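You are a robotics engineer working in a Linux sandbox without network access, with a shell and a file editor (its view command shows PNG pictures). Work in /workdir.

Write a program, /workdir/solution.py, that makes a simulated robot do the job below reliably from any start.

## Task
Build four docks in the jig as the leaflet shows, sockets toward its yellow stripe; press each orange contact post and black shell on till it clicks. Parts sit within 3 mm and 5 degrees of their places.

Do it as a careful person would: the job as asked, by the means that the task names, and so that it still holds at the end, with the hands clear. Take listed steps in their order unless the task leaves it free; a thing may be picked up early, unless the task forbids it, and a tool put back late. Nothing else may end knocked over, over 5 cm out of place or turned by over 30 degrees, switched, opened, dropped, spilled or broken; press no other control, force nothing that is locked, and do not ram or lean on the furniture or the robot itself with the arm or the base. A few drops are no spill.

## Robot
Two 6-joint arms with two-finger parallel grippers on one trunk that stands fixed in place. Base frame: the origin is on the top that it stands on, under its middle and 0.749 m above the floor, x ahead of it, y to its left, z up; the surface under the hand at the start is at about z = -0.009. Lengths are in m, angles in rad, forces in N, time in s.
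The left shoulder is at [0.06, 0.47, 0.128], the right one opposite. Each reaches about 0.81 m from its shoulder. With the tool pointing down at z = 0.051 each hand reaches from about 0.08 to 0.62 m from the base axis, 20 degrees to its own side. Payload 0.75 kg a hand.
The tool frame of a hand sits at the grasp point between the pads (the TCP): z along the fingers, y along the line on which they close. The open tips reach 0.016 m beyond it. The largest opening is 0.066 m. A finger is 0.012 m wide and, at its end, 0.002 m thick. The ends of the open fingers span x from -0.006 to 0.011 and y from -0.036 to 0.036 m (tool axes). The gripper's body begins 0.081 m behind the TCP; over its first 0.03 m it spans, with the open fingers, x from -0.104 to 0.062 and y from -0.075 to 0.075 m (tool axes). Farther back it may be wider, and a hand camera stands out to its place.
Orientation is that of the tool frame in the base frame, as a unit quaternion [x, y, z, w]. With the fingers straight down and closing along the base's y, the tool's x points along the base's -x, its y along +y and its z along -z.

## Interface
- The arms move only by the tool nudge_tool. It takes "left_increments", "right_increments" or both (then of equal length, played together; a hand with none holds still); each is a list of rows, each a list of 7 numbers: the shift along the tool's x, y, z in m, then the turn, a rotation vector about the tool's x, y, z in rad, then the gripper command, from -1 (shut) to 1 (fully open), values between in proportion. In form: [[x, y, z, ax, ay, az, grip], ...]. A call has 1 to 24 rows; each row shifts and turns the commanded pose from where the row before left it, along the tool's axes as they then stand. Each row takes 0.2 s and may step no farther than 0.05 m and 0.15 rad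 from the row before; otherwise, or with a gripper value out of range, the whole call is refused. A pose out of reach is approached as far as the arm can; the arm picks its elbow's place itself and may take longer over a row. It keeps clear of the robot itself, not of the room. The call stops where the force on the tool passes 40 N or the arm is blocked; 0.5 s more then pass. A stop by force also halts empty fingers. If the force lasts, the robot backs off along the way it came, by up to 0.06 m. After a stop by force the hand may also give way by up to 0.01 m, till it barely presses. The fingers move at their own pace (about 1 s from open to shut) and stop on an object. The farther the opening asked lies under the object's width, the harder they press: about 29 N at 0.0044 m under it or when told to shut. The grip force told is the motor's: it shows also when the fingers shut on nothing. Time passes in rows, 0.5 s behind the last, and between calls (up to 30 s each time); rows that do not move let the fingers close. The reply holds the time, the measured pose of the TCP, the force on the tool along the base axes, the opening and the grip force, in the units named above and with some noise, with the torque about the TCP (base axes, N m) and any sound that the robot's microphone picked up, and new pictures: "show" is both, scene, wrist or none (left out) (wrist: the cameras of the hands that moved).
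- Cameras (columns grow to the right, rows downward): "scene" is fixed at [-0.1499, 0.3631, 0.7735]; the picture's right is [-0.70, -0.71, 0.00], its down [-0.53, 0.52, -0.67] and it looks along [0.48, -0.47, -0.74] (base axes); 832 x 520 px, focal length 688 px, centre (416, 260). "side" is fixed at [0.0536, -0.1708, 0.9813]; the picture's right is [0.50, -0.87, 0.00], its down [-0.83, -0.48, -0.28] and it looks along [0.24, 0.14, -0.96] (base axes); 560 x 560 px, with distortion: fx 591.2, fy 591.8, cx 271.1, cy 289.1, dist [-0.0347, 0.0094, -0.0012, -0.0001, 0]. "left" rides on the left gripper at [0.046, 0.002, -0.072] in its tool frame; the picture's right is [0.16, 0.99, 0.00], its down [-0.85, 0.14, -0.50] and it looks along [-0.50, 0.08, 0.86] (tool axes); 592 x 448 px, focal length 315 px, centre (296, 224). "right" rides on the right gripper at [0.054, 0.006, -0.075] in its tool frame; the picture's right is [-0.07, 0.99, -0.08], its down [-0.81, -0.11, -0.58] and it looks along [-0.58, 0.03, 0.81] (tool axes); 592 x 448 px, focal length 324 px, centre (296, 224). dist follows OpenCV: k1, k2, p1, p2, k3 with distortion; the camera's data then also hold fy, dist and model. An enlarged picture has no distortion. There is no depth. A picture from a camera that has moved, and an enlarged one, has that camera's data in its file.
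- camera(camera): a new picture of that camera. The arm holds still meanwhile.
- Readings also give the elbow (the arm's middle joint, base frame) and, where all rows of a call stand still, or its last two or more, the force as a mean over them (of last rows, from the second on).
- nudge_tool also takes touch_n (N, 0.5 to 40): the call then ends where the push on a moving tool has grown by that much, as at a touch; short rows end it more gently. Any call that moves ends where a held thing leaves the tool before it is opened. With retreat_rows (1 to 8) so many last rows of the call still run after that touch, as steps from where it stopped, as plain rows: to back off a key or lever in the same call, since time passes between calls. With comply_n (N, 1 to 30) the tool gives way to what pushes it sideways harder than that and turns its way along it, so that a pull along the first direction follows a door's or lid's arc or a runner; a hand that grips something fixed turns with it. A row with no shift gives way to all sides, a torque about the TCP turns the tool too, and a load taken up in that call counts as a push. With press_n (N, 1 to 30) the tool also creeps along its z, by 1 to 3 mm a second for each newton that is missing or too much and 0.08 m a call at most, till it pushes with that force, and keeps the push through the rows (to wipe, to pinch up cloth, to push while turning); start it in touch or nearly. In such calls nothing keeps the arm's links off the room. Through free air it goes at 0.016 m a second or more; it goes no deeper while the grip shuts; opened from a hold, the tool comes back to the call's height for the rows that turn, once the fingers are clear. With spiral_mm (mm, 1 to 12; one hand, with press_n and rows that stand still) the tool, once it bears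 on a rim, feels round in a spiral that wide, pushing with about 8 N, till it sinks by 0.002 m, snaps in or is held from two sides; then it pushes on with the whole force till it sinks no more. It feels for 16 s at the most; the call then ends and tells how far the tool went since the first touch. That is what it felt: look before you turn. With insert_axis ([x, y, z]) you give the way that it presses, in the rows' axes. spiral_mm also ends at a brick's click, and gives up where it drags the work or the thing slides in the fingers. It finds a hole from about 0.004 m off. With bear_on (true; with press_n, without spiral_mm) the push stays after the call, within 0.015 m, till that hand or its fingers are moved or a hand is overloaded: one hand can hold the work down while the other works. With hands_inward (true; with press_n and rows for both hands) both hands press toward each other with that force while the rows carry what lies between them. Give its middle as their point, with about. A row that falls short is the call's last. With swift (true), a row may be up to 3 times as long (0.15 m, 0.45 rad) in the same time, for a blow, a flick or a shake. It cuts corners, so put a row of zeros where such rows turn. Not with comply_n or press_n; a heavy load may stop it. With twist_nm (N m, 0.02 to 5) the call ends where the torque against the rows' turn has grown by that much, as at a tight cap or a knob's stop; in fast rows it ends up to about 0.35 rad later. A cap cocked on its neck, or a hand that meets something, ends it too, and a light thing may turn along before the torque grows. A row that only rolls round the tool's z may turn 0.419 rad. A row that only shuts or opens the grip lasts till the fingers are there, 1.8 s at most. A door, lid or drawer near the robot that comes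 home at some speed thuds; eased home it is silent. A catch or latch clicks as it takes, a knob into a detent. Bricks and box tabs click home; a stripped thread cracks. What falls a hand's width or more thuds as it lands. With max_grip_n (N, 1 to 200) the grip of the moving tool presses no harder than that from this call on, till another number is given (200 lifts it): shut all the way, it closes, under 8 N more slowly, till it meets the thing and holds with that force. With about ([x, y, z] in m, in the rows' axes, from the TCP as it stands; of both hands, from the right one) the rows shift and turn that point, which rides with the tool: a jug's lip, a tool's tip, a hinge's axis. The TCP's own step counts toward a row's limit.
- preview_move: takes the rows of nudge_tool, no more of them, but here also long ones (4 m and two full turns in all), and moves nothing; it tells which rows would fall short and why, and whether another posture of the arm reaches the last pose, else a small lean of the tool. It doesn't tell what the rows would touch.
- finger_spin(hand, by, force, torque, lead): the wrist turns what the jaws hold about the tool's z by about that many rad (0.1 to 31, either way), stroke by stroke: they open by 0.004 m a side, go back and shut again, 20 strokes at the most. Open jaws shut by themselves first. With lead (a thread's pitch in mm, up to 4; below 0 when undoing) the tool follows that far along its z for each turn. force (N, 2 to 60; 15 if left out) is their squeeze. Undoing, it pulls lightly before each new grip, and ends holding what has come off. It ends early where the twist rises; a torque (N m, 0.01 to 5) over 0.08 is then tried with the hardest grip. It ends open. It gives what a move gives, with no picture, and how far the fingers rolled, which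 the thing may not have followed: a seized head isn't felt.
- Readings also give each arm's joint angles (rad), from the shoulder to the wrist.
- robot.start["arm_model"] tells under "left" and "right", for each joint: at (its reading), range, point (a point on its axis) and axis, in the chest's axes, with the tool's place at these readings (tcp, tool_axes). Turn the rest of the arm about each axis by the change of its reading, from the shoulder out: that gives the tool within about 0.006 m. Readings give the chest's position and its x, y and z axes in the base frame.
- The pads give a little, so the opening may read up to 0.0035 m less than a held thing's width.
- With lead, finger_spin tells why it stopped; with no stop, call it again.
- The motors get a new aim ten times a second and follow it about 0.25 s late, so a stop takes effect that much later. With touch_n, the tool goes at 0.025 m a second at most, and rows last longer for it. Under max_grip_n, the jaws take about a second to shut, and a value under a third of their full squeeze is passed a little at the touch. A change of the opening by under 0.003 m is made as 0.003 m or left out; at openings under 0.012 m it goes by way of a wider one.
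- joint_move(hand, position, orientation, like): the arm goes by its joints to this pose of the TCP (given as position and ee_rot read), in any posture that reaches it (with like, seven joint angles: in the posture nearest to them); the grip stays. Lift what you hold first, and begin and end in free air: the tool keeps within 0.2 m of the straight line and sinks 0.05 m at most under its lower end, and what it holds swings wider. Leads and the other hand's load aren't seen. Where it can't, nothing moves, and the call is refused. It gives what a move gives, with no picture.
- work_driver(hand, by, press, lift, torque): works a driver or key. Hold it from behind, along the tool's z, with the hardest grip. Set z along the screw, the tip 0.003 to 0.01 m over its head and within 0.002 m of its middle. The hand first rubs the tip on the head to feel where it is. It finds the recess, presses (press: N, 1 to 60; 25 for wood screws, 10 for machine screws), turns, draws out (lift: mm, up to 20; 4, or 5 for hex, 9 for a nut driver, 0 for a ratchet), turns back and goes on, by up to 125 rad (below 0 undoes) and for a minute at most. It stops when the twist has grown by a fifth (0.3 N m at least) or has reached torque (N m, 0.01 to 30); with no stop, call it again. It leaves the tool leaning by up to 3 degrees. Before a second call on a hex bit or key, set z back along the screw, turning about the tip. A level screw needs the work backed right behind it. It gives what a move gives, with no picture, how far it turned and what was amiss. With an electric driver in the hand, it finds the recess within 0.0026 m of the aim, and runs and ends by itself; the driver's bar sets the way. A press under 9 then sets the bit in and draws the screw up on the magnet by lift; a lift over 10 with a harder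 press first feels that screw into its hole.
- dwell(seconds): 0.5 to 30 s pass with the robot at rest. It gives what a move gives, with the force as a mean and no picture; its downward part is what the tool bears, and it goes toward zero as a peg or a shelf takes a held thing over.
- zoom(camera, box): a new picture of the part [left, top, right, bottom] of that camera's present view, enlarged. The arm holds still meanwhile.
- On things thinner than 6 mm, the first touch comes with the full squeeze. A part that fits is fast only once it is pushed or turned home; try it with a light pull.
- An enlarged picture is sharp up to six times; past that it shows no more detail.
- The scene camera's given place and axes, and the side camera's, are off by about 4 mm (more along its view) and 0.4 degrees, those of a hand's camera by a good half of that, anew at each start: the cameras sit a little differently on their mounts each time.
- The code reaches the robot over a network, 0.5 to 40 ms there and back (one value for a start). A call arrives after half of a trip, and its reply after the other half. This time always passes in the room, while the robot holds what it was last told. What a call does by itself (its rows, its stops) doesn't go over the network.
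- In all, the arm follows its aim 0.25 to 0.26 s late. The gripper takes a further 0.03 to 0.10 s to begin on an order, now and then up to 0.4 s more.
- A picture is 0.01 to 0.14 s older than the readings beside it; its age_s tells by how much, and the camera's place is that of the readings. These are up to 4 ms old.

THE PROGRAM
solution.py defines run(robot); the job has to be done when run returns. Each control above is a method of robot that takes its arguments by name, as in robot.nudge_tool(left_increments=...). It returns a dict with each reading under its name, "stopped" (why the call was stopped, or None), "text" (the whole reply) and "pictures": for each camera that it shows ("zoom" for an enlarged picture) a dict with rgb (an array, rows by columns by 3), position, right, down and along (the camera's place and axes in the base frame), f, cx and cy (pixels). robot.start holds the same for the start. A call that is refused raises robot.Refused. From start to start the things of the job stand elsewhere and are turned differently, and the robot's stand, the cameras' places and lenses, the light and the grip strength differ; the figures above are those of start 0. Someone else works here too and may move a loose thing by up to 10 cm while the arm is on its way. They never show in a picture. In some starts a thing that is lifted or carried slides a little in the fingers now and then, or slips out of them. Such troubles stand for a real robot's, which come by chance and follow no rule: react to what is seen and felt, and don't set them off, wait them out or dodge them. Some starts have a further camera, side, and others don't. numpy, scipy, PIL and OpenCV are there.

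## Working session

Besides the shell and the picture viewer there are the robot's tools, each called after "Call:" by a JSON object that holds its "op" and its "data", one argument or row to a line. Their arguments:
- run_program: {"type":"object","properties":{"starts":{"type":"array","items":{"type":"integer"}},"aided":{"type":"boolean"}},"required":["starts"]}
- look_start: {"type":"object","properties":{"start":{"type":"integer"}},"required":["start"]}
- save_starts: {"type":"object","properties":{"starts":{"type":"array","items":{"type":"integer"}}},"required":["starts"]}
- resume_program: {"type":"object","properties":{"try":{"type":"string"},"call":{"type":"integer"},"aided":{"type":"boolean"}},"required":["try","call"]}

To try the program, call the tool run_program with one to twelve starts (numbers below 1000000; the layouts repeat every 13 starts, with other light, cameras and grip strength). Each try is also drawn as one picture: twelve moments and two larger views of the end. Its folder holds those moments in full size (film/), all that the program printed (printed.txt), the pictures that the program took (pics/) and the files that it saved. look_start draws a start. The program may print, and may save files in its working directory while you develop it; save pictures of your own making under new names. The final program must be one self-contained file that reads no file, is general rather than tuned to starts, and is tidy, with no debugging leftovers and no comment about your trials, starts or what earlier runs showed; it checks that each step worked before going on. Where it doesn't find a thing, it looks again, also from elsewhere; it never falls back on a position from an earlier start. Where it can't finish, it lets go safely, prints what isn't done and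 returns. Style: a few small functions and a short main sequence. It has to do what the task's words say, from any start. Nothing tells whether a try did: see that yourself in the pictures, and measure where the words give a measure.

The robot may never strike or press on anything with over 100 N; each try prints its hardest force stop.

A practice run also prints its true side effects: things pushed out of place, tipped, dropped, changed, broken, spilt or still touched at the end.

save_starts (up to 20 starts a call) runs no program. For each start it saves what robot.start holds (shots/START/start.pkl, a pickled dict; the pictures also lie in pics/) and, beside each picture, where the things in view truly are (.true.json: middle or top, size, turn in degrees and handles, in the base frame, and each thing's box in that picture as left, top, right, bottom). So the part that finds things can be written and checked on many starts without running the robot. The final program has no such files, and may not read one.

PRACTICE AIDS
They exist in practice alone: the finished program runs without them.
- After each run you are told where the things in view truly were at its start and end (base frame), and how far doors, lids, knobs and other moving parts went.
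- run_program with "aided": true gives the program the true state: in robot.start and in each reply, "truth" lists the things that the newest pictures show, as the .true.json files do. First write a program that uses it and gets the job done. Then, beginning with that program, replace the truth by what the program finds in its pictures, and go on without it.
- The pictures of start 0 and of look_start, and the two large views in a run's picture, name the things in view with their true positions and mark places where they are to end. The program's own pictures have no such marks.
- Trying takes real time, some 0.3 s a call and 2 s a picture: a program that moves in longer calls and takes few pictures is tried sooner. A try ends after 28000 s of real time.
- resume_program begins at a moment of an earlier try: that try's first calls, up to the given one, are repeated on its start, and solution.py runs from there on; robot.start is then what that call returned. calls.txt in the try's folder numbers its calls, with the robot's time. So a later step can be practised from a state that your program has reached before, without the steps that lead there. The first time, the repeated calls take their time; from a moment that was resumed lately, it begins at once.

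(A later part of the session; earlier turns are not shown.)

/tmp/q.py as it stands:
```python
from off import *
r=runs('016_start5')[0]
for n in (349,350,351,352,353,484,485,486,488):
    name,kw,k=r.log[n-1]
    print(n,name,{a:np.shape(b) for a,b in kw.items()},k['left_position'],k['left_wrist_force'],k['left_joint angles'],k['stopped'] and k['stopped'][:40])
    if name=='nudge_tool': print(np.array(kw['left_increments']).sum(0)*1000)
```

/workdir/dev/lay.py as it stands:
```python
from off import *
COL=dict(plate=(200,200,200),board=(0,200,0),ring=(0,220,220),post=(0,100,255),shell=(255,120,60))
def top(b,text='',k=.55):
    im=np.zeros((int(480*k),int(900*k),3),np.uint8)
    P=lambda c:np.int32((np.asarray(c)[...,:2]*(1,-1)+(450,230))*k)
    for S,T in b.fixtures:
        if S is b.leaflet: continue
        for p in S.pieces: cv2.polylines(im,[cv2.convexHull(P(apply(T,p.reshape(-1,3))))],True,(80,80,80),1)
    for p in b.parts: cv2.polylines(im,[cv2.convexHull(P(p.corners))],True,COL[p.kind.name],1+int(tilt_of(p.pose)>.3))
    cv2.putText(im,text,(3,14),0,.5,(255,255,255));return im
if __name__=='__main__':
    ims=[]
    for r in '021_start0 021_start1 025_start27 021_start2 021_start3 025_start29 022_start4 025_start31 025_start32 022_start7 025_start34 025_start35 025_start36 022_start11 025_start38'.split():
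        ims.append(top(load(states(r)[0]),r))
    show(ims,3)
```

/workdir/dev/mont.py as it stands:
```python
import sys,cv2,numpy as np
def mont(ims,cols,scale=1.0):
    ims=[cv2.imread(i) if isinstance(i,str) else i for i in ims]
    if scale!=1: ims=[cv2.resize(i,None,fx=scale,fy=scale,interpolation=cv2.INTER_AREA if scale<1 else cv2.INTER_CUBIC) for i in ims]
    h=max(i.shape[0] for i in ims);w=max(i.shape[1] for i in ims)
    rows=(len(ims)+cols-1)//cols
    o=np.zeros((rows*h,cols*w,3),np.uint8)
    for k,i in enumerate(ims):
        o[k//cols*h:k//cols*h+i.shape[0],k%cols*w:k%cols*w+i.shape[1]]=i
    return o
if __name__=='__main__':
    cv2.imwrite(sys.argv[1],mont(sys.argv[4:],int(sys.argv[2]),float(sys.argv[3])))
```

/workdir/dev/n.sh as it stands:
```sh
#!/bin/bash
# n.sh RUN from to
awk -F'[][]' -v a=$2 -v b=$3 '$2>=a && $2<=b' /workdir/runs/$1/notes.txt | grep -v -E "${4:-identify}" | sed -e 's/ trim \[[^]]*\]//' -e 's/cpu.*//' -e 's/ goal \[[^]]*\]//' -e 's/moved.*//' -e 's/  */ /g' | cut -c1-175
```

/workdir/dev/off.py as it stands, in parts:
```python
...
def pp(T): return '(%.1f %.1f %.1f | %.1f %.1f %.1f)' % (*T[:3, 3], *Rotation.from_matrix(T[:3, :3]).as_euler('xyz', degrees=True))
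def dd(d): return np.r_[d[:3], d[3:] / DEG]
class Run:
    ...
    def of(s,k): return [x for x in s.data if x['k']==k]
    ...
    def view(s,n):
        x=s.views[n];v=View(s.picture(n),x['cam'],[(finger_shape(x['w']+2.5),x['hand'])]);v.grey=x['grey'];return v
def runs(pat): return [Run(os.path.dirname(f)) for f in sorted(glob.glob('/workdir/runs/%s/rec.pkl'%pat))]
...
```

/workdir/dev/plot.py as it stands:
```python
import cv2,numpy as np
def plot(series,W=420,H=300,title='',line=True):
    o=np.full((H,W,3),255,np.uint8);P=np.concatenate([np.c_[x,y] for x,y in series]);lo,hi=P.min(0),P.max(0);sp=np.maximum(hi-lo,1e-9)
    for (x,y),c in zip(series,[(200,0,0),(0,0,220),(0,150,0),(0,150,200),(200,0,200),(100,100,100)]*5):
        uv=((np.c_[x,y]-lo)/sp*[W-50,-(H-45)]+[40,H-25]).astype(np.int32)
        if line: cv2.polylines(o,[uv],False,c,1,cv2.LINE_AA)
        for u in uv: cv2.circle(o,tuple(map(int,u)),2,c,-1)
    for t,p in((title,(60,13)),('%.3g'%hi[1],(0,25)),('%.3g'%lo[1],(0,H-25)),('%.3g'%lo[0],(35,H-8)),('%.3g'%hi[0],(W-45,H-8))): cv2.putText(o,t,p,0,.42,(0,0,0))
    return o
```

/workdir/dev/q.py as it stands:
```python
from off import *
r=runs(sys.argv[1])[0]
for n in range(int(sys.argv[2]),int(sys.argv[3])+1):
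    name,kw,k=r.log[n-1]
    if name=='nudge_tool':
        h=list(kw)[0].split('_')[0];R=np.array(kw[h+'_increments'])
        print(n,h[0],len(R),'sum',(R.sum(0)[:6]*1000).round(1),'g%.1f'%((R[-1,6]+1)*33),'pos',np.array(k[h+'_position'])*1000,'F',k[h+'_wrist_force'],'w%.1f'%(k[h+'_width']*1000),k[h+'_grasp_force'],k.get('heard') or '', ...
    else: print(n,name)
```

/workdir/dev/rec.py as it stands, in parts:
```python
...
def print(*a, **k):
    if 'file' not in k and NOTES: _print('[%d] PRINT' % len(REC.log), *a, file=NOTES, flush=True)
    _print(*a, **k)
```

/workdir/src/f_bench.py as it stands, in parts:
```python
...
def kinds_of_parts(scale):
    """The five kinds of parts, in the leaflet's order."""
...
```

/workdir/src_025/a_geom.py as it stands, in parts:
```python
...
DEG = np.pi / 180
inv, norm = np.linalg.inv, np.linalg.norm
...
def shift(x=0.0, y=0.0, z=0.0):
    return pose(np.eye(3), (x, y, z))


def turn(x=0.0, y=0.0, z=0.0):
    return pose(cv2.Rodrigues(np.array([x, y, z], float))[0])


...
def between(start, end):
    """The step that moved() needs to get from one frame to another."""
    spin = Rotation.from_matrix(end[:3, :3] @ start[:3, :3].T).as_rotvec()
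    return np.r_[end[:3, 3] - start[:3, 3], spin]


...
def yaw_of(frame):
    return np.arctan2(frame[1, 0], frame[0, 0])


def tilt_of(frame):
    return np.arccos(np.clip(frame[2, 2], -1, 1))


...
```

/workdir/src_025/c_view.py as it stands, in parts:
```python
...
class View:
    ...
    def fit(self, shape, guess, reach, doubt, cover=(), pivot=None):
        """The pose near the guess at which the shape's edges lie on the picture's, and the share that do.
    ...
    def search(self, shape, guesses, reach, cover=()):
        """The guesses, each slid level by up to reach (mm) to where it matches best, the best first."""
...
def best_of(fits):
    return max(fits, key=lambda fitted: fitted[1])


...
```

```bash
cd /workdir/dev && cat > x2.py <<'E'
import os; os.environ['OMP_NUM_THREADS']=os.environ['OPENBLAS_NUM_THREADS']='1'
from off import *
import warnings;warnings.simplefilter('ignore')
from multiprocessing import Pool
def job(r):
    r=Run(r);K={k.name:k for k in kinds_of_parts(r.scale)};out=[]
    for d in r.of('track'):
        if d['kind']=='jig' or d['args'][1] is None: continue
        h=r.views[d['n']]['hand'];v=r.view(d['n']);c=[(K[k].shape,T) for k,T in d['parts']];S=K[d['kind']].shape
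        f,s=v.fit(S,d['res'][0],1.2,(2,2,3,.1,.1,.1),c,h)
        out.append((r.name,d['n'],d['kind'],d['res'][1],s,dd(between(inv(h)@d['res'][0],inv(h)@f)),dd(between(inv(h)@d['guess'],inv(h)@d['res'][0]))))
    return out
cv2.setNumThreads(1)
R=sum(Pool(2).map(job,sorted(glob.glob('/workdir/runs/02[56]*'))),[]);pickle.dump(R,open('/tmp/x2.pkl','wb'))
for k in('plate','board','ring','post','shell'):
    A=[o for o in R if o[2]==k];print(k,len(A),'score',np.percentile([o[3] for o in A],(1,10,50)),'gain',np.percentile([o[4]-o[3] for o in A],(10,50,90,97,99)),'move sd',np.std([o[5] for o in A],0),'mean',np.mean([o[5] for o in A],0))
last=None
for o in R:
    if o[4]-o[3]>.05:
        if not(last and last[0]==o[0] and o[1]-last[1]<16): print('%s:%d %s %.2f %.2f'%o[:5],o[5].round(1),o[6].round(1))
        last=o
E
time python x2.py
```

```text
plate 421 score [0.78 0.84 0.91] gain [-0.    0.    0.03  0.1   0.15] move sd [0.16 0.03 0.18 0.59 0.32 0.09] mean [-0.   -0.   -0.   -0.01 -0.02 -0.  ]
board 293 score [0.77 0.88 0.93] gain [-0.02 -0.    0.02  0.1   0.14] move sd [0.29 0.06 0.46 0.2  0.33 0.12] mean [ 0.19 -0.02 -0.31  0.01 -0.22 -0.03]
ring 325 score [0.76 0.82 0.89] gain [-0.01  0.    0.02  0.04  0.06] move sd [0.26 0.04 0.41 0.29 0.43 1.24] mean [ 0.06 -0.   -0.1   0.02 -0.12  0.2 ]
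post 480 score [0.78 0.84 0.91] gain [-0.01  0.01  0.05  0.07  0.09] move sd [0.34 0.14 0.82 0.66 1.09 0.47] mean [ 0.25 -0.05 -0.58 -0.02  0.25 -0.04]
shell 551 score [0.73 0.78 0.87] gain [-0.01  0.    0.08  0.11  0.12] move sd [0.6  0.21 0.45 0.32 0.57 0.16] mean [-0.14 -0.03  0.11 -0.03  0.12  0.04]
025/29:269 post 0.86 0.92 [ 0.3 -0.  -0.6  0.   0.4  0.1] [-0.1 -0.  -0.1 -0.   0.5  0. ]
025/29:328 shell 0.80 0.89 [-2.  -0.2  1.7 -0.1  1.5  0.2] [ 0.1  0.6  0.9  0.2 -0.6 -0.3]
025/29:643 shell 0.79 0.90 [ 1.7 -0.2 -1.4  0.1 -1.3  0.6] [-0.  -0.4 -1.  -0.4  0.4 -0.4]
025/29:823 post 0.86 0.96 [ 1.2 -0.4 -3.9 -0.7 -7.3  0.8] [ 0.   0.3 -0.3  0.1  0.7 -0.8]
025/29:891 post 0.85 0.95 [ 1.  -0.1 -1.8  0.2  0.8  0.1] [ 0.2  0.   1.1 -0.2 -0.8 -0.1]
025/29:936 shell 0.73 0.82 [ 1.7 -0.2 -1.4  0.2 -1.3  0.4] [-0.  -0.3 -0.7 -0.4  0.5 -0.5]
025/29:1194 post 0.88 0.96 [ 0.7 -0.2 -1.5  0.   0.8  0.6] [-0.1 -0.1 -0.1 -0.1  0.3 -0.1]
025/29:1211 post 0.90 0.95 [ 0.7 -0.2 -1.4 -0.1  0.8  0.1] [-0.  -0.1 -0.  -0.1  0.1  0.1]
025/29:1280 shell 0.76 0.87 [-2.  -0.3  1.7 -0.3  1.4  0.4] [-0.1  0.   0.1  0.   0.1  0. ]
025/31:811 shell 0.84 0.93 [-1.1 -0.1  0.8 -0.1  1.1  0.4] [ 0.2  0.4  2.4  0.1 -0.9 -0.4]
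025/31:957 ring 0.80 0.97 [-1.1  0.   1.6  0.4  1.3 -0.6] [-1.1  0.1  3.   0.4 21.8 -1.3]
025/32:462 board 0.73 0.89 [ 1.1 -0.1 -1.5  0.2 -0.5 -0.2] [ 0.  -0.   1.4  0.3 -0.1 -0.2]
025/32:585 post 0.80 0.86 [ 0.7 -0.2 -1.8 -0.   0.9 -0.3] [ 0.1 -0.1  0.6 -0.2 -0.3 -0. ]
025/32:633 shell 0.79 0.89 [-1.1 -0.2  1.  -0.1  1.   0.4] [ 0.1  0.4  1.1  0.1 -0.6 -0.2]
025/32:864 shell 0.75 0.87 [-1.4 -0.1  1.2 -0.1  1.2  0.2] [ 0.2  0.6  1.2  0.2 -0.8 -0.1]
025/32:1027 post 0.83 0.89 [-0.5 -0.   0.9  3.2  0.3  1.7] [-0.  -0.  -0.2 -0.1  0.1 -0. ]
025/32:1052 post 0.80 0.90 [-0.  -0.1 -0.  -1.6  0.3 -1. ] [-0.1 -0.3 -0.5 -0.1  0.5  1.1]
025/32:1090 post 0.81 0.89 [ 0.6 -0.6 -1.4 -1.   0.7 -0.4] [-0.   0.1  0.4 -0.3  0.2  0.7]
025/32:1142 shell 0.72 0.86 [-1.5 -0.1  1.3 -0.   1.2  0.4] [ 0.2  0.5  1.2  0.3 -0.9 -0.4]
025/34:143 plate 0.76 0.86 [-0.5 -0.   0.3  0.  -0.6  0. ] [-0.1  0.2  0.2  0.1  0.4  0. ]
025/34:298 post 0.85 0.92 [ 0.9 -0.4 -2.1 -0.3  1.1  0.1] [-0.1 -0.  -0.3  0.   0.6 -0. ]
025/34:389 plate 0.72 0.88 [-0.8  0.1  0.4  0.1 -1.9  0.2] [-0.2 -0.3  0.6 -0.2  2.3 -0.2]
025/34:532 shell 0.82 0.90 [-0.6  0.3  0.3  0.5  0.5 -0.1] [-0.1 -0.2  0.1 -0.3  0.2 -0.1]
025/34:608 board 0.81 0.90 [ 0.9 -0.1 -1.5  0.3 -1.4 -0.5] [ 0.   0.1  1.1 -0.   0.9  1.2]
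025/34:844 board 0.77 0.86 [ 0.9 -0.2 -1.3 -0.4 -0.2 -0.3] [ 0.1 -0.   2.5  0.3 -0.3  0. ]
025/34:989 post 0.82 0.87 [ 0.4 -0.1 -0.9  0.1  0.5  0.4] [ 0.   0.   0.1  0.  -0.  -0.1]
025/34:1036 shell 0.76 0.85 [-1.6 -0.1  1.2 -0.1  1.4  0.6] [ 0.1  0.4  1.1  0.2 -0.4 -0.7]
025/35:620 board 0.76 0.94 [ 1.1 -0.2 -1.6  0.2 -0.6 -0.4] [-0.   0.1  1.2 -0.   0.5  0.6]
025/35:795 shell 0.89 0.97 [-0.7 -0.1  0.5 -0.1  0.7  0.1] [ 0.3  0.3  2.6 -0.  -1.1  0. ]
025/36:279 post 0.85 0.94 [ 0.9 -0.2 -2.1  0.1  1.   0.2] [ 0.1  0.1  0.9  0.1 -0.4 -0.1]
025/36:296 post 0.84 0.91 [ 0.6 -0.  -1.4  0.2  0.8  0.2] [ 0.1  0.1  0.1  0.2 -0.2  0.1]
025/36:333 shell 0.88 0.95 [-0.8  0.3  0.5  0.5  0.8 -0.1] [-0.4  0.1  2.8 -0.3  1.4  0.1]
025/36:865 post 0.91 0.97 [ 0.6 -0.2 -1.4 -0.1  0.7  0. ] [-0.  -0.  -0.1 -0.1  0.2 -0.3]
025/38:322 plate 0.87 0.95 [-0.5  0.   0.3 -0.  -0.6  0. ] [-0.1 -0.  -0.1 -0.1  0.5  0.3]
025/38:803 plate 0.81 0.94 [ 0.6 -0.  -0.3  0.1  1.2 -0.1] [ 0.2  0.1  0.5  0.2 -1.1  0.1]
025/38:1014 shell 0.83 0.92 [ 1.2 -0.3 -1.  -0.1 -1.   0.5] [-0.   0.1 -1.3  0.1  0.4 -0.5]
026/26:190 board 0.85 0.95 [ 1.  -0.2 -1.5 -0.1 -0.9 -0.3] [-0.   0.   1.4 -0.1  0.9  0.5]
026/26:279 post 0.88 0.95 [ 0.8 -0.  -1.6  0.1  0.7  0.2] [ 0.   0.   0.  -0.  -0.1 -0.6]
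026/26:299 post 0.87 0.93 [ 0.7 -0.1 -1.5 -0.1  0.7 -0.1] [ 0.   0.  -0.   0.  -0.   0.2]
026/26:336 shell 0.76 0.81 [ 0.5  0.2 -0.   0.3 -0.5 -0. ] [ 0.1 -0.   0.4 -0.  -0.3  0. ]
026/26:505 post 0.85 0.91 [ 1.1  0.  -2.2  0.1  1.3 -0.8] [-0.   0.  -0.1  0.1  0.1 -0.1]
026/26:525 shell 0.72 0.84 [ 2.   0.5 -1.9  0.1 -1.3 -0.3] [-0.  -0.6 -0.6 -0.2  0.4  0.2]
026/26:706 post 0.89 0.96 [ 0.4 -0.1 -0.7  1.2 -1.4  0.6] [-0.1 -0.  -0.3 -0.  -0.4  0.4]
026/26:763 post 0.84 0.92 [ 1.  -0.  -2.   0.   1.  -0.7] [ 0.  -0.   0.1 -0.1 -0.1 -0.1]
026/26:921 ring 0.89 0.96 [ 0.7  0.  -1.  -0.2 -1.5 -1.2] [ 0.   0.   0.9 -0.1  1.3 -0.1]
026/26:1050 post 0.79 0.90 [ 1.1 -0.  -2.3 -0.   1.3 -0.3] [-0.1 -0.1 -0.1 -0.1  0.3 -0. ]
026/28:419 plate 0.79 0.95 [ 0.7 -0.  -0.1  0.1  1.3 -0.2] [ 0.2 -0.2  1.9 -0.  -1.3  0.5]
026/28:571 shell 0.81 0.87 [ 0.5  0.2  0.4  0.3 -0.7  0.2] [-0.1  0.6 -0.3  0.2  0.5 -0.4]
026/28:717 board 0.85 0.93 [ 1.1 -0.3 -1.7 -0.2 -1.2  0.1] [-0.   0.2  1.5  0.   1.2  0.4]
026/28:1078 post 0.85 0.93 [ 0.6 -0.  -1.   0.4 -0.6  0.3] [ 0.1  0.1  0.4  0.1 -0.9  0.2]
026/28:1142 post 0.90 0.96 [ 0.6 -0.2 -1.3 -0.1  0.6  0. ] [ 0.2 -0.1  0.3 -0.3 -0.5 -0.1]
026/28:1209 shell 0.86 0.95 [-1.5  0.   0.3 -0.   1.7  0.3] [ 0.7  0.6  3.9  0.2 -2.1 -0.1]
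026/30:392 plate 0.84 0.90 [ 0.2  0.1 -0.3  1.8 -0.3 -0.1] [ 0.  -1.   1.8  1.7  0.2 -0.6]
026/30:469 ring 0.79 0.85 [ 0.5 -0.  -0.8 -0.4 -1.  -1.4] [ 0.   0.   0.1 -0.   0.  -0. ]
026/30:572 plate 0.76 0.93 [ 0.4 -0.1 -0.6 -3.4 -0.9 -0.5] [ 0.1  1.2  1.1 -0.6  0.8  0.7]
026/33:921 plate 0.88 0.97 [-0.4  0.1  0.8  1.6  0.6  0.1] [-0.1  0.2  0.5  0.8 -0.5 -0. ]
026/33:1280 shell 0.80 0.91 [ 1.3  0.2 -1.   0.1 -1.  -0.4] [ 0.  -0.3 -1.1 -0.2  0.4  0.4]
026/37:542 shell 0.79 0.90 [-2.1 -0.2  1.7 -0.2  1.7  0.2] [-0.   0.   0.1  0.1  0.   0.1]
026/37:974 post 0.90 0.96 [ 0.6 -0.2 -1.1  1.2 -3.9  0.7] [ 0.1  0.1  0.1 -0.   0.4 -0.2]
026/37:1000 post 0.82 0.89 [ 0.7 -0.6 -3.  -2.2  4.2 -1. ] [-0.2 -0.1 -0.4  0.   0.8 -0.3]
026/42:272 shell 0.82 0.90 [ 1.   0.  -0.7  0.2 -0.8  0.3] [-0.2 -0.2 -2.  -0.   1.  -0.3]
026/42:698 post 0.93 0.99 [ 0.8 -0.1 -3.1 -0.8 -6.1  0.2] [ 0.   0.1 -0.2  0.  -0.1 -0.3]
026/42:761 post 0.84 0.92 [ 0.5  0.4 -1.   1.1  0.5  0.1] [ 0.1 -0.   0.4  0.4 -0.3 -0.8]
026/45:189 plate 0.85 0.91 [-0.1 -0.2  0.2 -3.   0.2 -0.5] [-0.   1.2  1.3 -0.8 -0.4  0.4]
026/45:595 post 0.88 0.94 [ 0.8 -0.1 -1.7 -0.1  0.8 -0.8] [ 0.  -0.  -0.  -0.1 -0.  -0. ]
026/45:630 shell 0.77 0.84 [ 0.7  0.2  0.4  0.2 -1.   0.2] [-0.2  0.8  0.2  0.   0.9 -0.2]
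026/45:674 plate 0.86 0.91 [ 0.1 -0.1 -0.1 -2.8 -0.1 -0.4] [ 0.1  1.2  0.6 -0.9  0.1  0.5]
026/45:854 shell 0.79 0.85 [ 1.1 -0.2  0.3 -0.2 -1.4 -0.1] [-0.1 -0.4 -4.3 -0.2  0.2 -0.1]
026/48:129 plate 0.76 0.93 [-0.5  0.1  0.5  3.9  1.3  0.1] [-0.  -0.9  0.1  0.7 -1.3 -0.2]
026/48:421 post 0.84 0.91 [ 0.8 -0.6 -2.1 -0.9  0.9 -0.3] [-0.1  0.   1.1 -0.2  0.5 -0.3]
026/48:516 plate 0.86 0.93 [-0.6 -0.1  0.7 -0.4 -0.1 -0.1] [-0.2  0.2 -2.9  0.   0.1  0.1]
026/48:733 shell 0.73 0.82 [ 0.9 -0.1  0.3 -0.2 -1.2 -0. ] [ 0.3 -0.3  1.3 -0.2 -0.8 -0. ]
026/48:782 plate 0.81 0.92 [ 0.2  0.2 -0.4  3.8 -0.4  0.8] [ 0.1 -1.1  1.9  0.7  0.6 -0.7]
real	0m40.131s
user	1m12.081s
sys	0m1.801s
```

```bash
cd /workdir/dev && cat > x3.py <<'E'
import os; os.environ['OMP_NUM_THREADS']=os.environ['OPENBLAS_NUM_THREADS']='1'
from off import *
import warnings;warnings.simplefilter('ignore')
from multiprocessing import Pool
def job(r):
    r=Run(r);K={k.name:k for k in kinds_of_parts(r.scale)};out=[];M=r.of('miss');T={d['n']:d for d in r.of('track') if d['kind']!='jig'}
    for m,nx in zip(M,M[1:]+[dict(kind='')]):
        if m['kind']==nx['kind']: continue
        d=T[m['n']];h=r.views[d['n']]['hand'];v=r.view(d['n']);c=[(K[k].shape,T) for k,T in d['parts']];S=K[d['kind']].shape
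        f,s=v.fit(S,d['res'][0],1.2,(2,2,3,.1,.1,.1),c,h);f,s=v.fit(S,f,1.2,(2,2,3,.1,.1,.1),c,h)
        tries=sum(x['kind']==m['kind'] and m['n']-90<x['n']<=m['n'] for x in M)
        out.append((r.name,d['n'],d['kind'],d['res'][1],s,dd(m['miss']),dd(m['miss']+between(d['res'][0],f)),yaw_of(h)/DEG,tilt_of(h)/DEG,tries))
    return out
cv2.setNumThreads(1)
R=sum(Pool(2).map(job,sorted(glob.glob('/workdir/runs/02[56]*'))),[]);pickle.dump(R,open('/tmp/x3.pkl','wb'))
for k in('plate','board','ring','post','shell'):
  for nm,A in (('all',[o for o in R if o[2]==k]),('gain',[o for o in R if o[2]==k and o[4]>o[3]+.04])):
    if A:
      for i in (5,6): print(k,nm,len(A),'free' if i==6 else 'now ','mean',np.mean([o[i] for o in A],0),'sd',np.std([o[i] for o in A],0))
for o in R:
    if o[4]-o[3]>.04 and o[2]=='shell': print('%s:%d %s %.2f %.2f'%o[:5],o[5].round(1),o[6].round(1),'%.0f %.0f %d'%o[7:])
E
time python x3.py
```

```text
plate all 63 now  mean [ 0.22  0.08  0.03 -0.02 -0.1  -0.01] sd [0.53 0.4  0.41 0.42 0.29 0.15]
plate all 63 free mean [ 0.22  0.09  0.01 -0.03 -0.09 -0.01] sd [0.53 0.42 0.43 0.31 0.48 0.13]
plate gain 3 now  mean [-0.14  0.35 -0.09 -0.24  0.11  0.08] sd [0.69 0.62 0.66 1.56 0.23 0.24]
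plate gain 3 free mean [-0.12  0.52 -0.14 -0.54  0.25  0.02] sd [0.66 0.84 0.53 0.69 0.5  0.14]
board all 64 now  mean [-0.01  0.12 -0.57  0.15  0.04  0.08] sd [0.42 0.44 0.46 0.27 0.21 0.19]
board all 64 free mean [-0.01  0.31 -0.79  0.37  0.09  0.08] sd [0.41 0.46 0.3  0.38 0.28 0.21]
board gain 2 now  mean [-0.5  -0.11  0.46 -0.33  0.15  0.28] sd [0.07 0.14 0.26 0.35 0.09 0.12]
board gain 2 free mean [-0.39  0.96 -0.83  0.68  0.32  0.06] sd [0.09 0.05 0.11 0.07 0.14 0.08]
ring all 64 now  mean [ 0.01  0.01 -0.33  0.07 -0.    0.07] sd [0.45 0.41 0.43 0.41 0.19 0.27]
ring all 64 free mean [ 0.01  0.21 -0.64  0.48  0.03  0.38] sd [0.43 0.42 0.57 0.74 0.29 1.88]
ring gain 1 now  mean [ 0.97  1.44  1.35  0.18  0.04 -0.35] sd [0. 0. 0. 0. 0. 0.]
ring gain 1 free mean [ 0.96  0.34  2.09 -0.65  0.29  2.63] sd [0. 0. 0. 0. 0. 0.]
post all 64 now  mean [-0.17  0.24  1.63  0.21  0.18 -0.  ] sd [0.22 0.29 0.69 0.32 0.25 0.37]
post all 64 free mean [-0.12  0.59  0.73 -0.32  0.17 -0.03] sd [0.24 0.39 0.92 0.67 0.36 0.45]
post gain 9 now  mean [-0.34  0.01  2.26  0.07  0.26  0.07] sd [0.15 0.2  0.24 0.41 0.27 0.25]
post gain 9 free mean [-0.22  0.87 -0.01 -1.35  0.33 -0.16] sd [0.22 0.32 0.73 0.69 0.46 0.48]
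shell all 64 now  mean [-0.79  0.33  1.31  0.14  0.24  0.04] sd [0.53 0.51 0.56 0.3  0.2  0.16]
shell all 64 free mean [-0.79  0.52  1.49  0.27  0.23  0.06] sd [0.55 0.61 0.66 0.66 0.25 0.19]
shell gain 8 now  mean [-1.1   0.09  1.28  0.07  0.27  0.04] sd [0.44 0.5  1.28 0.67 0.26 0.25]
shell gain 8 free mean [-1.24  1.06  2.33  0.76  0.45  0.3 ] sd [0.49 1.03 1.33 1.66 0.29 0.27]
025/29:372 shell 0.80 0.89 [-1.2 -0.3 -0.   0.   0.5 -0.1] [-1.4  1.2  1.3  1.3  0.7  0.2] -90 2 14
025/29:1286 shell 0.77 0.87 [-1.3  0.9  2.8 -0.1  0.4  0. ] [-1.6  2.7  4.4  1.3  0.7  0.5] -89 1 7
025/32:646 shell 0.82 0.89 [-1.  -0.1  1.1  0.3  0.2  0.4] [-1.   0.7  1.7  1.1  0.3  0.4] -90 1 8
025/32:872 shell 0.77 0.87 [-1.1  0.   0.9 -0.2  0.3 -0.3] [-1.3  1.3  2.1  1.   0.5 -0. ] -90 1 6
025/32:1158 shell 0.75 0.87 [-0.4 -0.8  0.2  0.3 -0.   0.1] [-0.7  0.5  1.4  1.5  0.3  0.4] -89 1 8
025/34:1055 shell 0.78 0.88 [-2.1  0.2  3.1  0.1  0.4  0.2] [-2.3  1.4  4.1  1.2  0.7  0.8] -89 1 11
026/28:1217 shell 0.85 0.95 [-0.8  0.2  2.5 -1.3  0.5 -0.2] [-0.8 -1.1  3.3 -3.5  0.5  0. ] 90 25 7
026/37:558 shell 0.76 0.81 [-0.9  0.6 -0.4  1.3 -0.3  0.3] [-1.   1.7  0.5  2.3 -0.2  0. ] -90 5 12
real	0m9.913s
user	0m18.839s
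sys	0m0.348s
```

```bash
cd /workdir/dev && cat > x4.py <<'E'
import glob,re,sys
for f in sorted(glob.glob('/workdir/runs/%s/notes.txt'%sys.argv[1])):
    out=[];cur=None
    for l in open(f):
        if 'CHECKPOINT' in l: cur=[l.split()[2][:2],0,0,'']; out.append(cur)
        m=re.search(r'push (\d+) F\(\S+ \S+ (\S+)\).*\] ?(\w*)',l)
        if m and int(m[1]):
            if m[1]=='6': cur[1]+=1
            cur[2]='%s/%s'%(m[1],m[2]); cur[3]=m[3]
    print(f.split('/')[3],' '.join('%s%s%s%s'%(c[0],c[2],'TOP'*(c[1]>1),'' if c[3] else '!!') for k in('po','sh') for c in out if c[1] and c[0]==k))
E
python x4.py '02[56]*'; for a in "026_start33 1210 1214" "026_start37 587 591" "026_start48 786 790"; do echo == $a; python q.py $a | cut -c1-150; set -- $a; ./n.sh $1 $(($2-3)) $3 | tail -5|cut -c1-120; done
```

```text
025_start27 po6/16 po12/21 po6/12 po9/13 sh15/21 sh15/20 sh12/13 sh18/23
025_start29 po6/8 po12/19 po12/19 po9/17 sh6/8 sh9/17 sh9/13 sh12/14TOP
025_start31 po12/17 po12/16 po6/10 po6/13 sh15/20 sh12/14 sh12/14 sh12/19
025_start32 po12/17 po12/17 po18/24 po9/10 sh18/18 sh12/14 sh12/12 sh15/18
025_start34 po12/19 po9/13 po12/18 po18/24 sh18/22 sh12/18 sh12/19 sh12/19
025_start35 po6/11 po12/20 po9/11 po15/22 sh15/14 sh12/17 sh9/18 sh18/24
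025_start36 po21/26 po9/12 po18/20 po18/23 sh21/18 sh15/20 sh12/17 sh15/19
025_start38 po9/15 po6/11 po9/16 po12/16 sh18/19 sh12/18 sh15/20 sh15/17
026_start26 po21/26 po6/11 po6/9 po9/13 sh18/24 sh12/18 sh15/20 sh9/15
026_start28 po9/16 po12/22 po9/17 po12/18 sh12/20 sh9/13 sh12/20 sh24/36TOP!!
026_start30 po12/20 po15/22 po12/16 sh18/22 sh15/20 sh15/20 sh12/14
026_start33 po9/12 po9/16 po18/23 po27/33TOP!! po15/22 sh12/17 sh15/20 sh9/13 sh12/17
026_start37 po12/20 po12/19 po15/22 po12/13 sh9/13 sh15/17 sh15/20
026_start42 po9/14 po6/6 po9/12 po15/21 sh18/18 sh9/11 sh9/10 sh9/14
026_start45 po9/17 po21/26 po15/21 po12/12 sh15/18 sh15/17 sh15/18 sh15/22
026_start48 po15/21 po12/22 po6/9 po12/20 sh18/20 sh15/20 sh12/17 sh9/15
== 026_start33 1210 1214
1210 l 4 sum [  0.5   3.1   4.  -13.4   0.2  -1.1] g0.0 pos [238.2  -0.   72.8] F [3.7, -8.0, 27.3] w0.0 24.2  
1211 l 4 sum [ 0.3  1.8  4.3 -8.4  0.9 -1.9] g0.0 pos [237.7   0.7  72.8] F [5.5, -16.0, 31.4] w0.0 24.4  
1212 l 4 sum [ 0.7  2.5  4.3 -7.7  0.4 -0.5] g0.0 pos [236.9   1.2  71.5] F [5.8, -16.5, 33.3] w0.0 25.1  
1213 l 4 sum [  0.6   2.4   5.4 -10.2   2.4  -0.3] g0.0 pos [236.6   0.7  71.8] F [0.2, -1.5, -0.5] w0.0 25.0  stopped in row 4 (left hand): the force
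1214 l 4 sum [ 0.  0. -0. -0. -0. -0.] g0.0 pos [236.6   0.7  71.8] F [0.0, -1.0, 0.8] w0.0 25.7  
[1210] push 21 F(4 -8 27) [-0.02 -0.12 -0.03|0.1 -0.1 0.0] 
[1211] push 24 F(6 -16 31) [-0.60 -0.43 0.03|0.2 -0.2 -0.1] 
[1212] push 27 F(6 -16 33) [-0.71 -0.78 -1.22|-0.0 -0.0 -0.1] 
[1213] PRINT Setback: the left arm stopped: stopped in row 4 (left hand): the force on the tool passed its limit at 40 N
[1214] grip 0.0 got 0.0 (35.8 -12.8 40.1 | -2.0 -1.7 89.6)
== 026_start37 587 591
587 l 13 sum [  0.2   3.8   9.8   6.4   3.9 -15.5] g0.0 pos [365.1 192.3  20.8] F [-4.3, 4.3, 4.4] w37.8 32.1  
588 l 4 sum [  0.9   1.9 -10.9 -20.   -1.4   6.7] g0.0 pos [365.1 192.3  20.9] F [0.8, -1.2, 0.4] w37.8 31.4  
589 l 4 sum [ 0. -0.  0. -0.  0.  0.] g42.3 pos [365.1 192.3  20.9] F [1.5, -1.1, -0.5] w42.8 0.1  
590 l 17 sum [  0.4   3.6 -44.4 -23.9  -2.8  -1.3] g42.3 pos [366.5 191.2  58.5] F [-1.0, 0.2, -3.9] w42.8 0.1  
591 l 4 sum [ 0.  0.  0. -0. -0.  0.] g42.8 pos [366.6 191.1  58.6] F [-0.2, -0.6, -3.6] w42.8 0.2  
[585] held plate (-205.9 111.2 1.4 | 0.1 2.1 -124.2) 0.92 
[588] push 0 F(1 -1 0) [0.01 0.01 0.09|0.0 -0.0 0.0] 
[589] grip 42.3 got 42.8 (-205.9 114.0 -10.2 | -0.6 0.5 -33.6)
[590] PRINT Setback: the left arm stopped: stopped in row 4 (left hand): the force on the tool passed its limit at 40 N 
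[591] grip 42.8 got 42.8 (-204.5 115.8 27.4 | 0.1 0.4 -34.0)
== 026_start48 786 790
786 l 14 sum [  0.3   1.4  12.5   3.2  -8.1 -19.8] g0.0 pos [309.2 162.4  16.4] F [-2.3, 3.0, 7.9] w37.7 29.1  
787 l 4 sum [ -0.    1.7 -12.6 -22.2   4.    1.6] g0.0 pos [308.1 162.4  16.4] F [-1.6, 1.3, -2.1] w37.7 28.7  
788 l 4 sum [ 0. -0.  0.  0.  0.  0.] g42.0 pos [308.2 162.5  16.4] F [-1.2, 0.9, -1.5] w41.7 0.2  
789 l 17 sum [ -0.8   1.2 -44.2 -18.2   3.7  -0.6] g42.0 pos [308.7 162.1  54.1] F [-0.1, 0.7, -3.7] w41.7 0.0  
790 l 4 sum [ 0.  0.  0. -0. -0. -0.] g42.0 pos [308.7 162.1  54.1] F [-0.1, -0.1, -3.5] w41.7 0.1  
[787] push 0 F(-2 1 -2) [-0.04 -1.11 -0.02|-0.1 0.2 0.0] 
[788] grip 42.0 got 41.7 (-194.0 113.4 -10.4 | -0.7 -0.6 -59.3)
[789] PRINT Setback: the left arm stopped: stopped in row 2 (left hand): the force on the tool passed its limit at 40 N 
[790] grip 42.0 got 41.7 (-193.5 113.8 27.4 | -0.3 -0.6 -59.3)
```

```bash
cd /workdir/dev && for a in "026_start26 140 165" "026_start26 958 985" "026_start28 376 400"; do echo == $a;  ./n.sh $a "XX|grip [1-9]|jig|refit" | cut -c1-130; done; V=1 python syn.py "[61]" | tail -7 | cut -c1-200
```

```text
== 026_start26 140 165
[141] grip 0.0 got 35.5 (-223.7 9.9 -8.4 | -0.1 -0.2 65.1)
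[142] grip 0.0 got 35.2 (-223.7 9.9 -8.4 | -0.1 -0.2 65.1)
[144] held plate (-223.8 8.8 -2.3 | -0.1 -0.1 -25.0) 0.90 
[148] PRINT Setback: the left arm stopped: stopped in row 4 (left hand): the held thing left the tool; the commanded pose is now t
[149] grip 0.0 got 0.0 (-106.5 1.4 18.3 | 0.1 -0.5 90.1)
[154] identify ring (-78.5 74.0 -14.4 | 0.4 -0.1 0.9) 0.98 ok
[155] identify plate (-106.1 0.9 -1.6 | -0.8 -0.3 0.0) 0.92 ok
[158] identify ring (-37.2 90.5 -14.3 | 0.2 -0.2 -0.4) 0.98 ok
[159] identify ring (-78.1 73.6 -14.2 | 0.3 -0.0 -2.9) 0.98 ok
[160] identify ring (-108.3 86.7 -10.6 | 0.1 0.0 0.3) 0.97 ok
[161] identify plate (-105.8 0.7 -2.0 | -0.6 -0.2 -0.1) 0.92 ok
[161] CHECKPOINT plate nest 0 [4, 4, 4, 4, 4]
[161] PLAN plate 0 2.22 left (-105.7 0.4 0.0 | -0.0 -0.0 -0.1) grip (0.0 0.0 4.0 | 0.0 0.0 90.0) to (-105.5 0.0 0.0 | 0.0 0.0 0.0)
[164] identify plate (-106.1 0.5 -1.3 | -1.1 -0.3 -0.0) 0.92 ok
[164] PLAN plate 0 2.22 left (-106.0 0.4 0.0 | -0.0 -0.0 -0.0) grip (0.0 0.0 4.0 | 0.0 0.0 90.0) to (-105.5 0.0 0.0 | 0.0 0.0 0.0)
== 026_start26 958 985
[958] held post (95.7 104.7 13.0 | 87.6 1.7 -101.3) 0.80 
[962] push 0 F(1 2 2) [-0.13 -0.04 -0.15|-0.1 0.2 0.1] 
[964] PRINT Setback: the right arm stopped: stopped in row 5 (right hand): the held thing left the tool; the commanded pose is now
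[969] track board (-34.3 0.7 5.0 | 0.2 0.4 0.9) 0.94 
[974] identify post (74.7 141.3 -8.0 | 90.2 -0.2 -21.2) 0.97 ok
[974] CHECKPOINT post nest 1 [4, 4, 4, 4, 4]
[974] PLAN post 1 15.77 right (74.7 141.3 -8.0 | 90.0 -0.0 -21.2) grip (-0.0 -1.0 16.1 | -90.0 90.0 0.0) to (53.8 -85.9 -15.5 | 90
[977] identify post (74.1 141.8 -7.3 | 90.2 -0.2 -21.2) 0.94 ok
[977] PLAN post 1 15.85 right (74.1 141.8 -7.4 | 90.0 -0.0 -21.2) grip (-0.0 -1.0 16.1 | -90.0 90.0 0.0) to (53.8 -85.9 -15.5 | 90
[980] track post (74.1 141.5 -7.2 | 90.0 0.0 -21.1) 0.99 
[982] track post (74.2 141.7 -7.6 | 90.0 0.0 -21.2) 1.00 
[984] grip 0.0 got 12.9 (68.4 126.3 -9.6 | -0.4 -0.1 69.2)
[985] grip 0.0 got 12.2 (68.4 126.3 -9.6 | -0.4 -0.1 69.2)
== 026_start28 376 400
[377] held plate (-200.5 24.8 -1.5 | 0.0 0.3 -90.9) 0.95 
[382] PRINT Setback: the right arm stopped: stopped in row 23 (right hand): the held thing left the tool; the commanded pose is no
[383] grip 0.0 got 0.0 (-53.3 75.7 59.1 | 0.0 8.7 40.2)
[389] identify post (155.4 68.3 -8.2 | 90.3 -1.2 74.7) 0.87 ok
[393] identify post (32.3 66.9 -9.1 | 89.9 -0.7 -90.3) 0.90 ok
[394] identify ring (-159.6 76.7 -11.2 | 8.5 -12.7 -6.5) 0.98 ok
[395] identify ring (-13.6 85.7 -10.1 | -10.5 21.5 -12.4) 0.99 ok
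[396] identify board (35.4 150.6 -8.3 | 0.2 0.1 0.0) 0.94 ok
[397] identify board (-33.0 150.1 -7.2 | -0.2 0.2 0.0) 0.95 ok
[398] identify plate (-75.8 82.1 -4.4 | 12.1 -3.7 -48.1) 0.96 ok
[399] identify plate (18.3 78.5 -19.2 | -0.0 0.4 168.1) 0.31 NO
[399] CHECKPOINT plate nest 3 [4, 4, 3, 4, 4]
[399] PLAN plate 3 4.44 right (-75.8 82.1 -4.4 | 12.1 -3.7 -48.1) grip (0.0 0.0 4.5 | 0.0 8.0 90.0) to (104.6 0.0 0.0 | 0.0 0.0 0.
PLAN board 2 4.1 right (35.5 160.7 -9.0 | -0.0 -0.0 0.0) grip (0.0 -8.9 4.8 | 0.0 -8.0 90.0) to (37.0 0.0 5.6 | 0.0 0.0 0.0) 14.000000000000002
PLAN ring 2 4.8 left (-67.9 91.3 -11.3 | 0.0 0.0 -0.5) grip (0.0 0.0 3.2 | 0.0 0.0 30.0) to (37.0 11.1 7.1 | 0.0 0.0 60.0) 14.000000000000004
Setback: no post can be brought to nest 3.
Setback: no post can be brought to nest 3.
Setback: no post can be brought to nest 3.
Setback: no post can be brought to nest 3.
seed 61 FAIL (256.5 5.5 18.2 | 0.0 0.0 -85.1) moves 22 worst ['9 shell', '12 post', '23 post'] cpu 70
```

View /tmp/a.png

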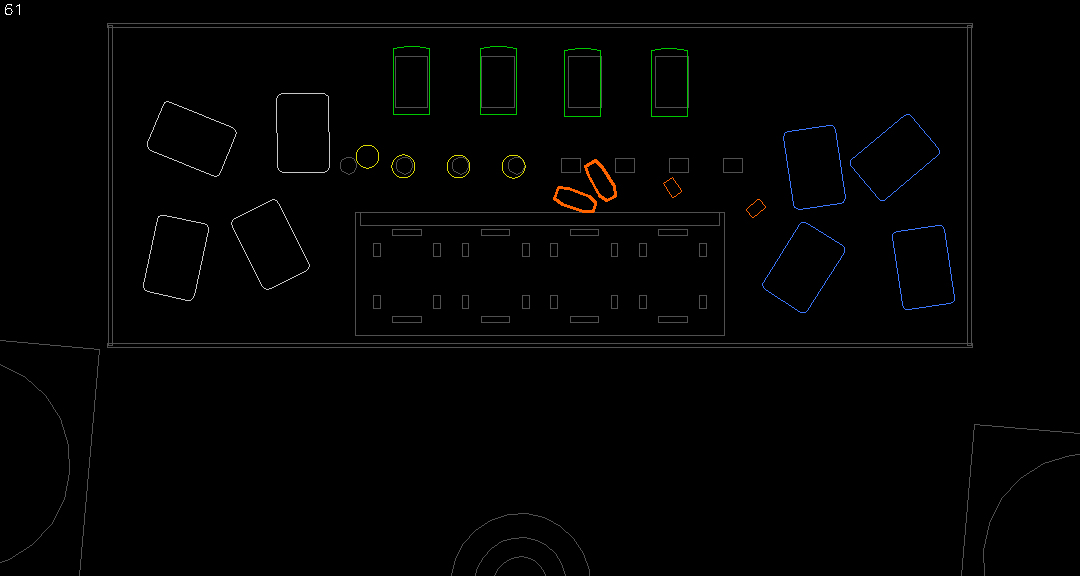

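```bash
cd /workdir/dev && ./n.sh 026_start33 1160 1222 "XX|refit|jig" | grep -v "push [12]" | cut -c1-130; ./n.sh 025_start29 1286 1305 | cut -c1-130
```

```text
[1165] miss [1.12 -0.86 24.82|0.0 -0.7 -0.0] sc 0.96 0.85 0.75 0.89 0.50 slid 0.1 F(-1 2 1)
[1167] miss [-2.10 2.56 7.87|0.5 0.6 0.1] sc 0.98 0.80 0.75 0.87 0.60 slid 0.0 F(1 -3 2)
[1169] miss [0.66 0.10 9.57|-0.2 -0.0 0.6] sc 0.99 0.83 0.75 0.85 0.61 slid 0.1 F(-2 4 -2)
[1184] miss [0.48 0.09 7.61|-0.1 -0.1 -0.1] sc 0.98 0.82 0.75 0.85 0.62 slid 0.0 F(3 -8 0)
[1187] miss [-0.06 0.01 8.45|-0.1 0.0 0.0] sc 0.98 0.84 0.75 0.84 0.63 slid 0.0 F(2 -5 -1)
[1189] miss [0.08 0.19 1.81|0.2 -0.1 0.3] sc 0.93 0.80 0.76 0.80 0.65 slid 0.1 F(1 -1 3)
[1190] push 6 F(3 -10 12) [-0.43 0.04 -0.33|0.0 -0.0 0.0] 
[1191] push 9 F(3 -8 15) [0.01 -0.05 -0.15|0.0 -0.1 -0.0] 
[1196] push 0 F(2 -4 2) [0.11 -0.22 0.65|-0.1 -0.0 0.0] 
[1197] grip 19.6 got 19.4 (34.7 -7.2 24.7 | -1.2 -1.0 90.1)
[1199] grip 0.0 got 0.0 (32.9 -7.8 61.6 | -1.1 -1.0 90.1)
[1205] push 6 F(2 -6 15) [-0.06 -0.02 -0.01|0.0 -0.0 0.0] 
[1206] push 9 F(3 -8 18) [-1.04 -0.25 -0.14|0.2 -0.2 -0.1] 
[1213] PRINT Setback: the left arm stopped: stopped in row 4 (left hand): the force on the tool passed its limit at 40 N (the read
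[1214] grip 0.0 got 0.0 (35.8 -12.8 40.1 | -2.0 -1.7 89.6)
[1218] track board (35.2 0.7 4.1 | 0.3 -0.2 -0.3) 0.88 
[1221] identify post (35.0 -8.1 11.0 | -0.1 -0.1 -1.6) 0.94 ok
[1286] miss [-1.29 0.92 2.85|-0.1 0.4 0.0] sc 0.77 0.78 0.50 0.50 0.50 0.50 slid 0.1 F(0 1 8)
[1287] push 6 F(1 4 8) [0.44 0.04 -1.49|-0.2 0.1 -0.2] 
[1288] push 9 F(3 3 15) [0.76 -0.26 -0.59|-0.3 -0.1 -0.2] 
[1289] push 12 F(2 8 20) [-0.01 -0.00 0.00|0.0 -0.0 0.1] 
[1290] push 15 F(4 9 22) [0.35 -0.14 -0.02|0.0 0.1 0.1] 
[1291] push 18 F(4 6 22) [0.10 -0.08 -0.08|-0.3 0.3 -0.1] 
[1292] push 21 F(5 8 25) [0.01 -0.00 -0.09|-0.0 -0.0 -0.0] 
[1293] push 0 F(-1 -3 -1) [0.20 0.21 0.50|0.0 0.0 -0.1] 
[1294] grip 45.5 got 45.5 (-33.8 3.0 20.3 | -0.8 0.7 -90.0)
[1296] grip 0.0 got 0.0 (-33.7 3.2 60.2 | -0.1 0.7 -89.8)
[1301] push 6 F(1 4 14) [0.12 -0.02 -0.10|-0.0 -0.0 -0.0] 
[1302] push 9 F(3 5 17) [0.45 -0.12 -0.10|0.0 0.0 0.0] 
[1303] push 12 F(1 2 14) [1.59 -0.44 -0.71|-0.3 -0.1 -0.2] snap
[1304] push 0 F(-2 -6 -2) [0.55 -0.07 1.19|0.1 -0.2 0.1] 
```

```bash
cd /workdir/dev && cat > x1.py <<'E'
from off import *
r=runs(sys.argv[1])[0];K={k.name:k for k in kinds_of_parts(r.scale)}
ds=[d for d in r.of('track') if d['kind']=='shell' and int(sys.argv[2])<=d['n']<=int(sys.argv[3])]
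H0=inv(r.views[ds[0]['n']]['hand'])@ds[0]['guess'];print('at pick',pp(H0))
for d in ds:
    v=r.view(d['n']);h=r.views[d['n']]['hand'];cov=[(K[k].shape,p) for k,p in d['parts']];print(d['n'],pp(inv(h)@d['res'][0]),'%.2f'%d['res'][1])
    lev=h@turn(y=np.arctan2(h[2,0],h[2,2]))
    for nm,piv,db in (('hand',h,(0.04,.5,2,.005,.02,.02)),('level',lev,(0.04,.5,2,.005,.02,.02)),('free',lev,(2,2,3,.1,.1,.1))):
        F=[v.fit(K['shell'].shape,piv@shift(z=z)@inv(piv)@h@H0,1.2,db,cov,piv) for z in (3,0,-3,-6,-9)];f,s=best_of(F)
        print('   ',nm,pp(inv(h)@f),np.round([x[1] for x in F],2))
E
python x1.py 026_start28 1197 1211; grep -n "slid [2-9]" ../runs/026_start2[68]/notes.txt | cut -c9-100,150-200
```

```text
at pick (7.4 0.0 -15.8 | 24.3 0.0 -90.0)
1197 (7.4 0.6 -15.6 | 24.2 0.1 -90.2) 0.79
    hand (7.4 0.6 -15.6 | 24.2 0.1 -90.2) [0.6  0.79 0.77 0.75 0.69]
    level (11.7 -0.3 -24.9 | 24.7 0.2 -90.3) [0.77 0.8  0.77 0.78 0.8 ]
    free (10.5 -0.8 -19.8 | 25.1 -0.1 -90.2) [0.63 0.82 0.83 0.88 0.8 ]
1203 (6.2 0.6 -23.5 | 21.1 0.0 -89.1) 0.78
    hand (6.9 0.7 -24.7 | 23.1 0.1 -88.3) [0.67 0.7  0.71 0.77 0.81]
    level (8.8 0.1 -18.2 | 25.2 -0.4 -88.7) [0.67 0.68 0.79 0.76 0.78]
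    free (7.5 0.7 -23.3 | 20.0 0.0 -88.4) [0.7  0.69 0.8  0.86 0.82]
1207 (9.1 -0.5 -24.7 | 22.7 0.8 -90.3) 0.85
    hand (7.7 -0.3 -25.4 | 24.9 0.5 -89.7) [0.56 0.55 0.54 0.65 0.66]
    level (8.9 0.3 -20.2 | 24.1 0.0 -90.5) [0.56 0.65 0.8  0.8  0.74]
    free (9.1 -0.5 -24.7 | 22.6 0.8 -90.3) [0.55 0.63 0.83 0.82 0.84]
1209 (9.8 0.1 -20.8 | 24.8 1.0 -90.3) 0.86
    hand (7.0 -0.1 -22.0 | 23.6 0.6 -90.3) [0.61 0.68 0.71 0.75 0.68]
    level (9.3 0.0 -20.3 | 24.7 0.8 -90.1) [0.64 0.92 0.93 0.87 0.72]
    free (8.4 0.2 -20.5 | 23.1 1.0 -90.1) [0.61 0.95 0.95 0.95 0.79]
1211 (9.9 0.2 -20.6 | 25.2 1.1 -90.3) 0.87
    hand (8.0 0.2 -21.6 | 25.8 1.0 -90.2) [0.63 0.67 0.72 0.83 0.76]
    level (9.7 0.1 -20.1 | 25.5 0.8 -90.3) [0.56 0.89 0.87 0.87 0.76]
    free (8.3 0.2 -20.4 | 23.1 1.0 -90.1) [0.53 0.96 0.96 0.96 0.8 ]
026_start26/notes.txt:239:[530]   miss [47.04 -0.02 53.19|0.6 -0.1 0.0] sc 0.79 0.88 0.68 0.trim [0.67 -2.39 1.23|-0.3 -0.3 0.0] slid 6.0 F(4 4
026_start26/notes.txt:241:[535]   miss [-0.44 0.15 28.18|0.9 -0.2 -0.1] sc 0.93 0.87 0.58 0.trim [0.33 -2.25 0.41|-0.3 -0.1 0.1] slid 2.7 F(1 0
026_start26/notes.txt:510:[1098]   miss [0.53 3.58 30.97|4.1 -0.2 0.2] sc 0.89 0.63 0.50 0.5m [-0.42 0.39 -0.40|-0.2 0.1 -0.0] slid 4.5 F(-2 -3
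026_start28/notes.txt:44:[159]   miss [2.04 -0.18 9.57|-0.4 -0.5 -0.3] sc 0.90 0.80 goal [0.0.4 0.1 -0.0] slid 3.1 F(-3 6 -0)
026_start28/notes.txt:406:[910]   miss [0.67 0.01 3.55|0.6 0.2 0.2] sc 0.92 0.87 0.50 0.50 0[0.09 -1.55 0.17|-0.4 -0.1 0.2] slid 4.4 F(0 0 2)
026_start28/notes.txt:532:[1203]   miss [46.99 -2.79 50.86|-3.0 0.5 1.0] sc 0.78 0.68 0.79 0 trim [-0.44 -0.31 -0.11|-0.1 -0.0 -0.1] slid 8.1 F
026_start28/notes.txt:533:[1207]   miss [0.99 4.03 46.03|1.6 0.3 -1.5] sc 0.85 0.69 0.50 0.5rim [-0.64 -0.01 0.09|-0.0 0.0 0.0] slid 3.3 F(1 3 
026_start28/notes.txt:534:[1209]   miss [-0.42 2.75 30.71|2.1 0.3 -0.5] sc 0.86 0.65 0.50 0.trim [-0.99 0.21 -0.26|-0.2 0.0 0.0] slid 4.0 F(-1 
```

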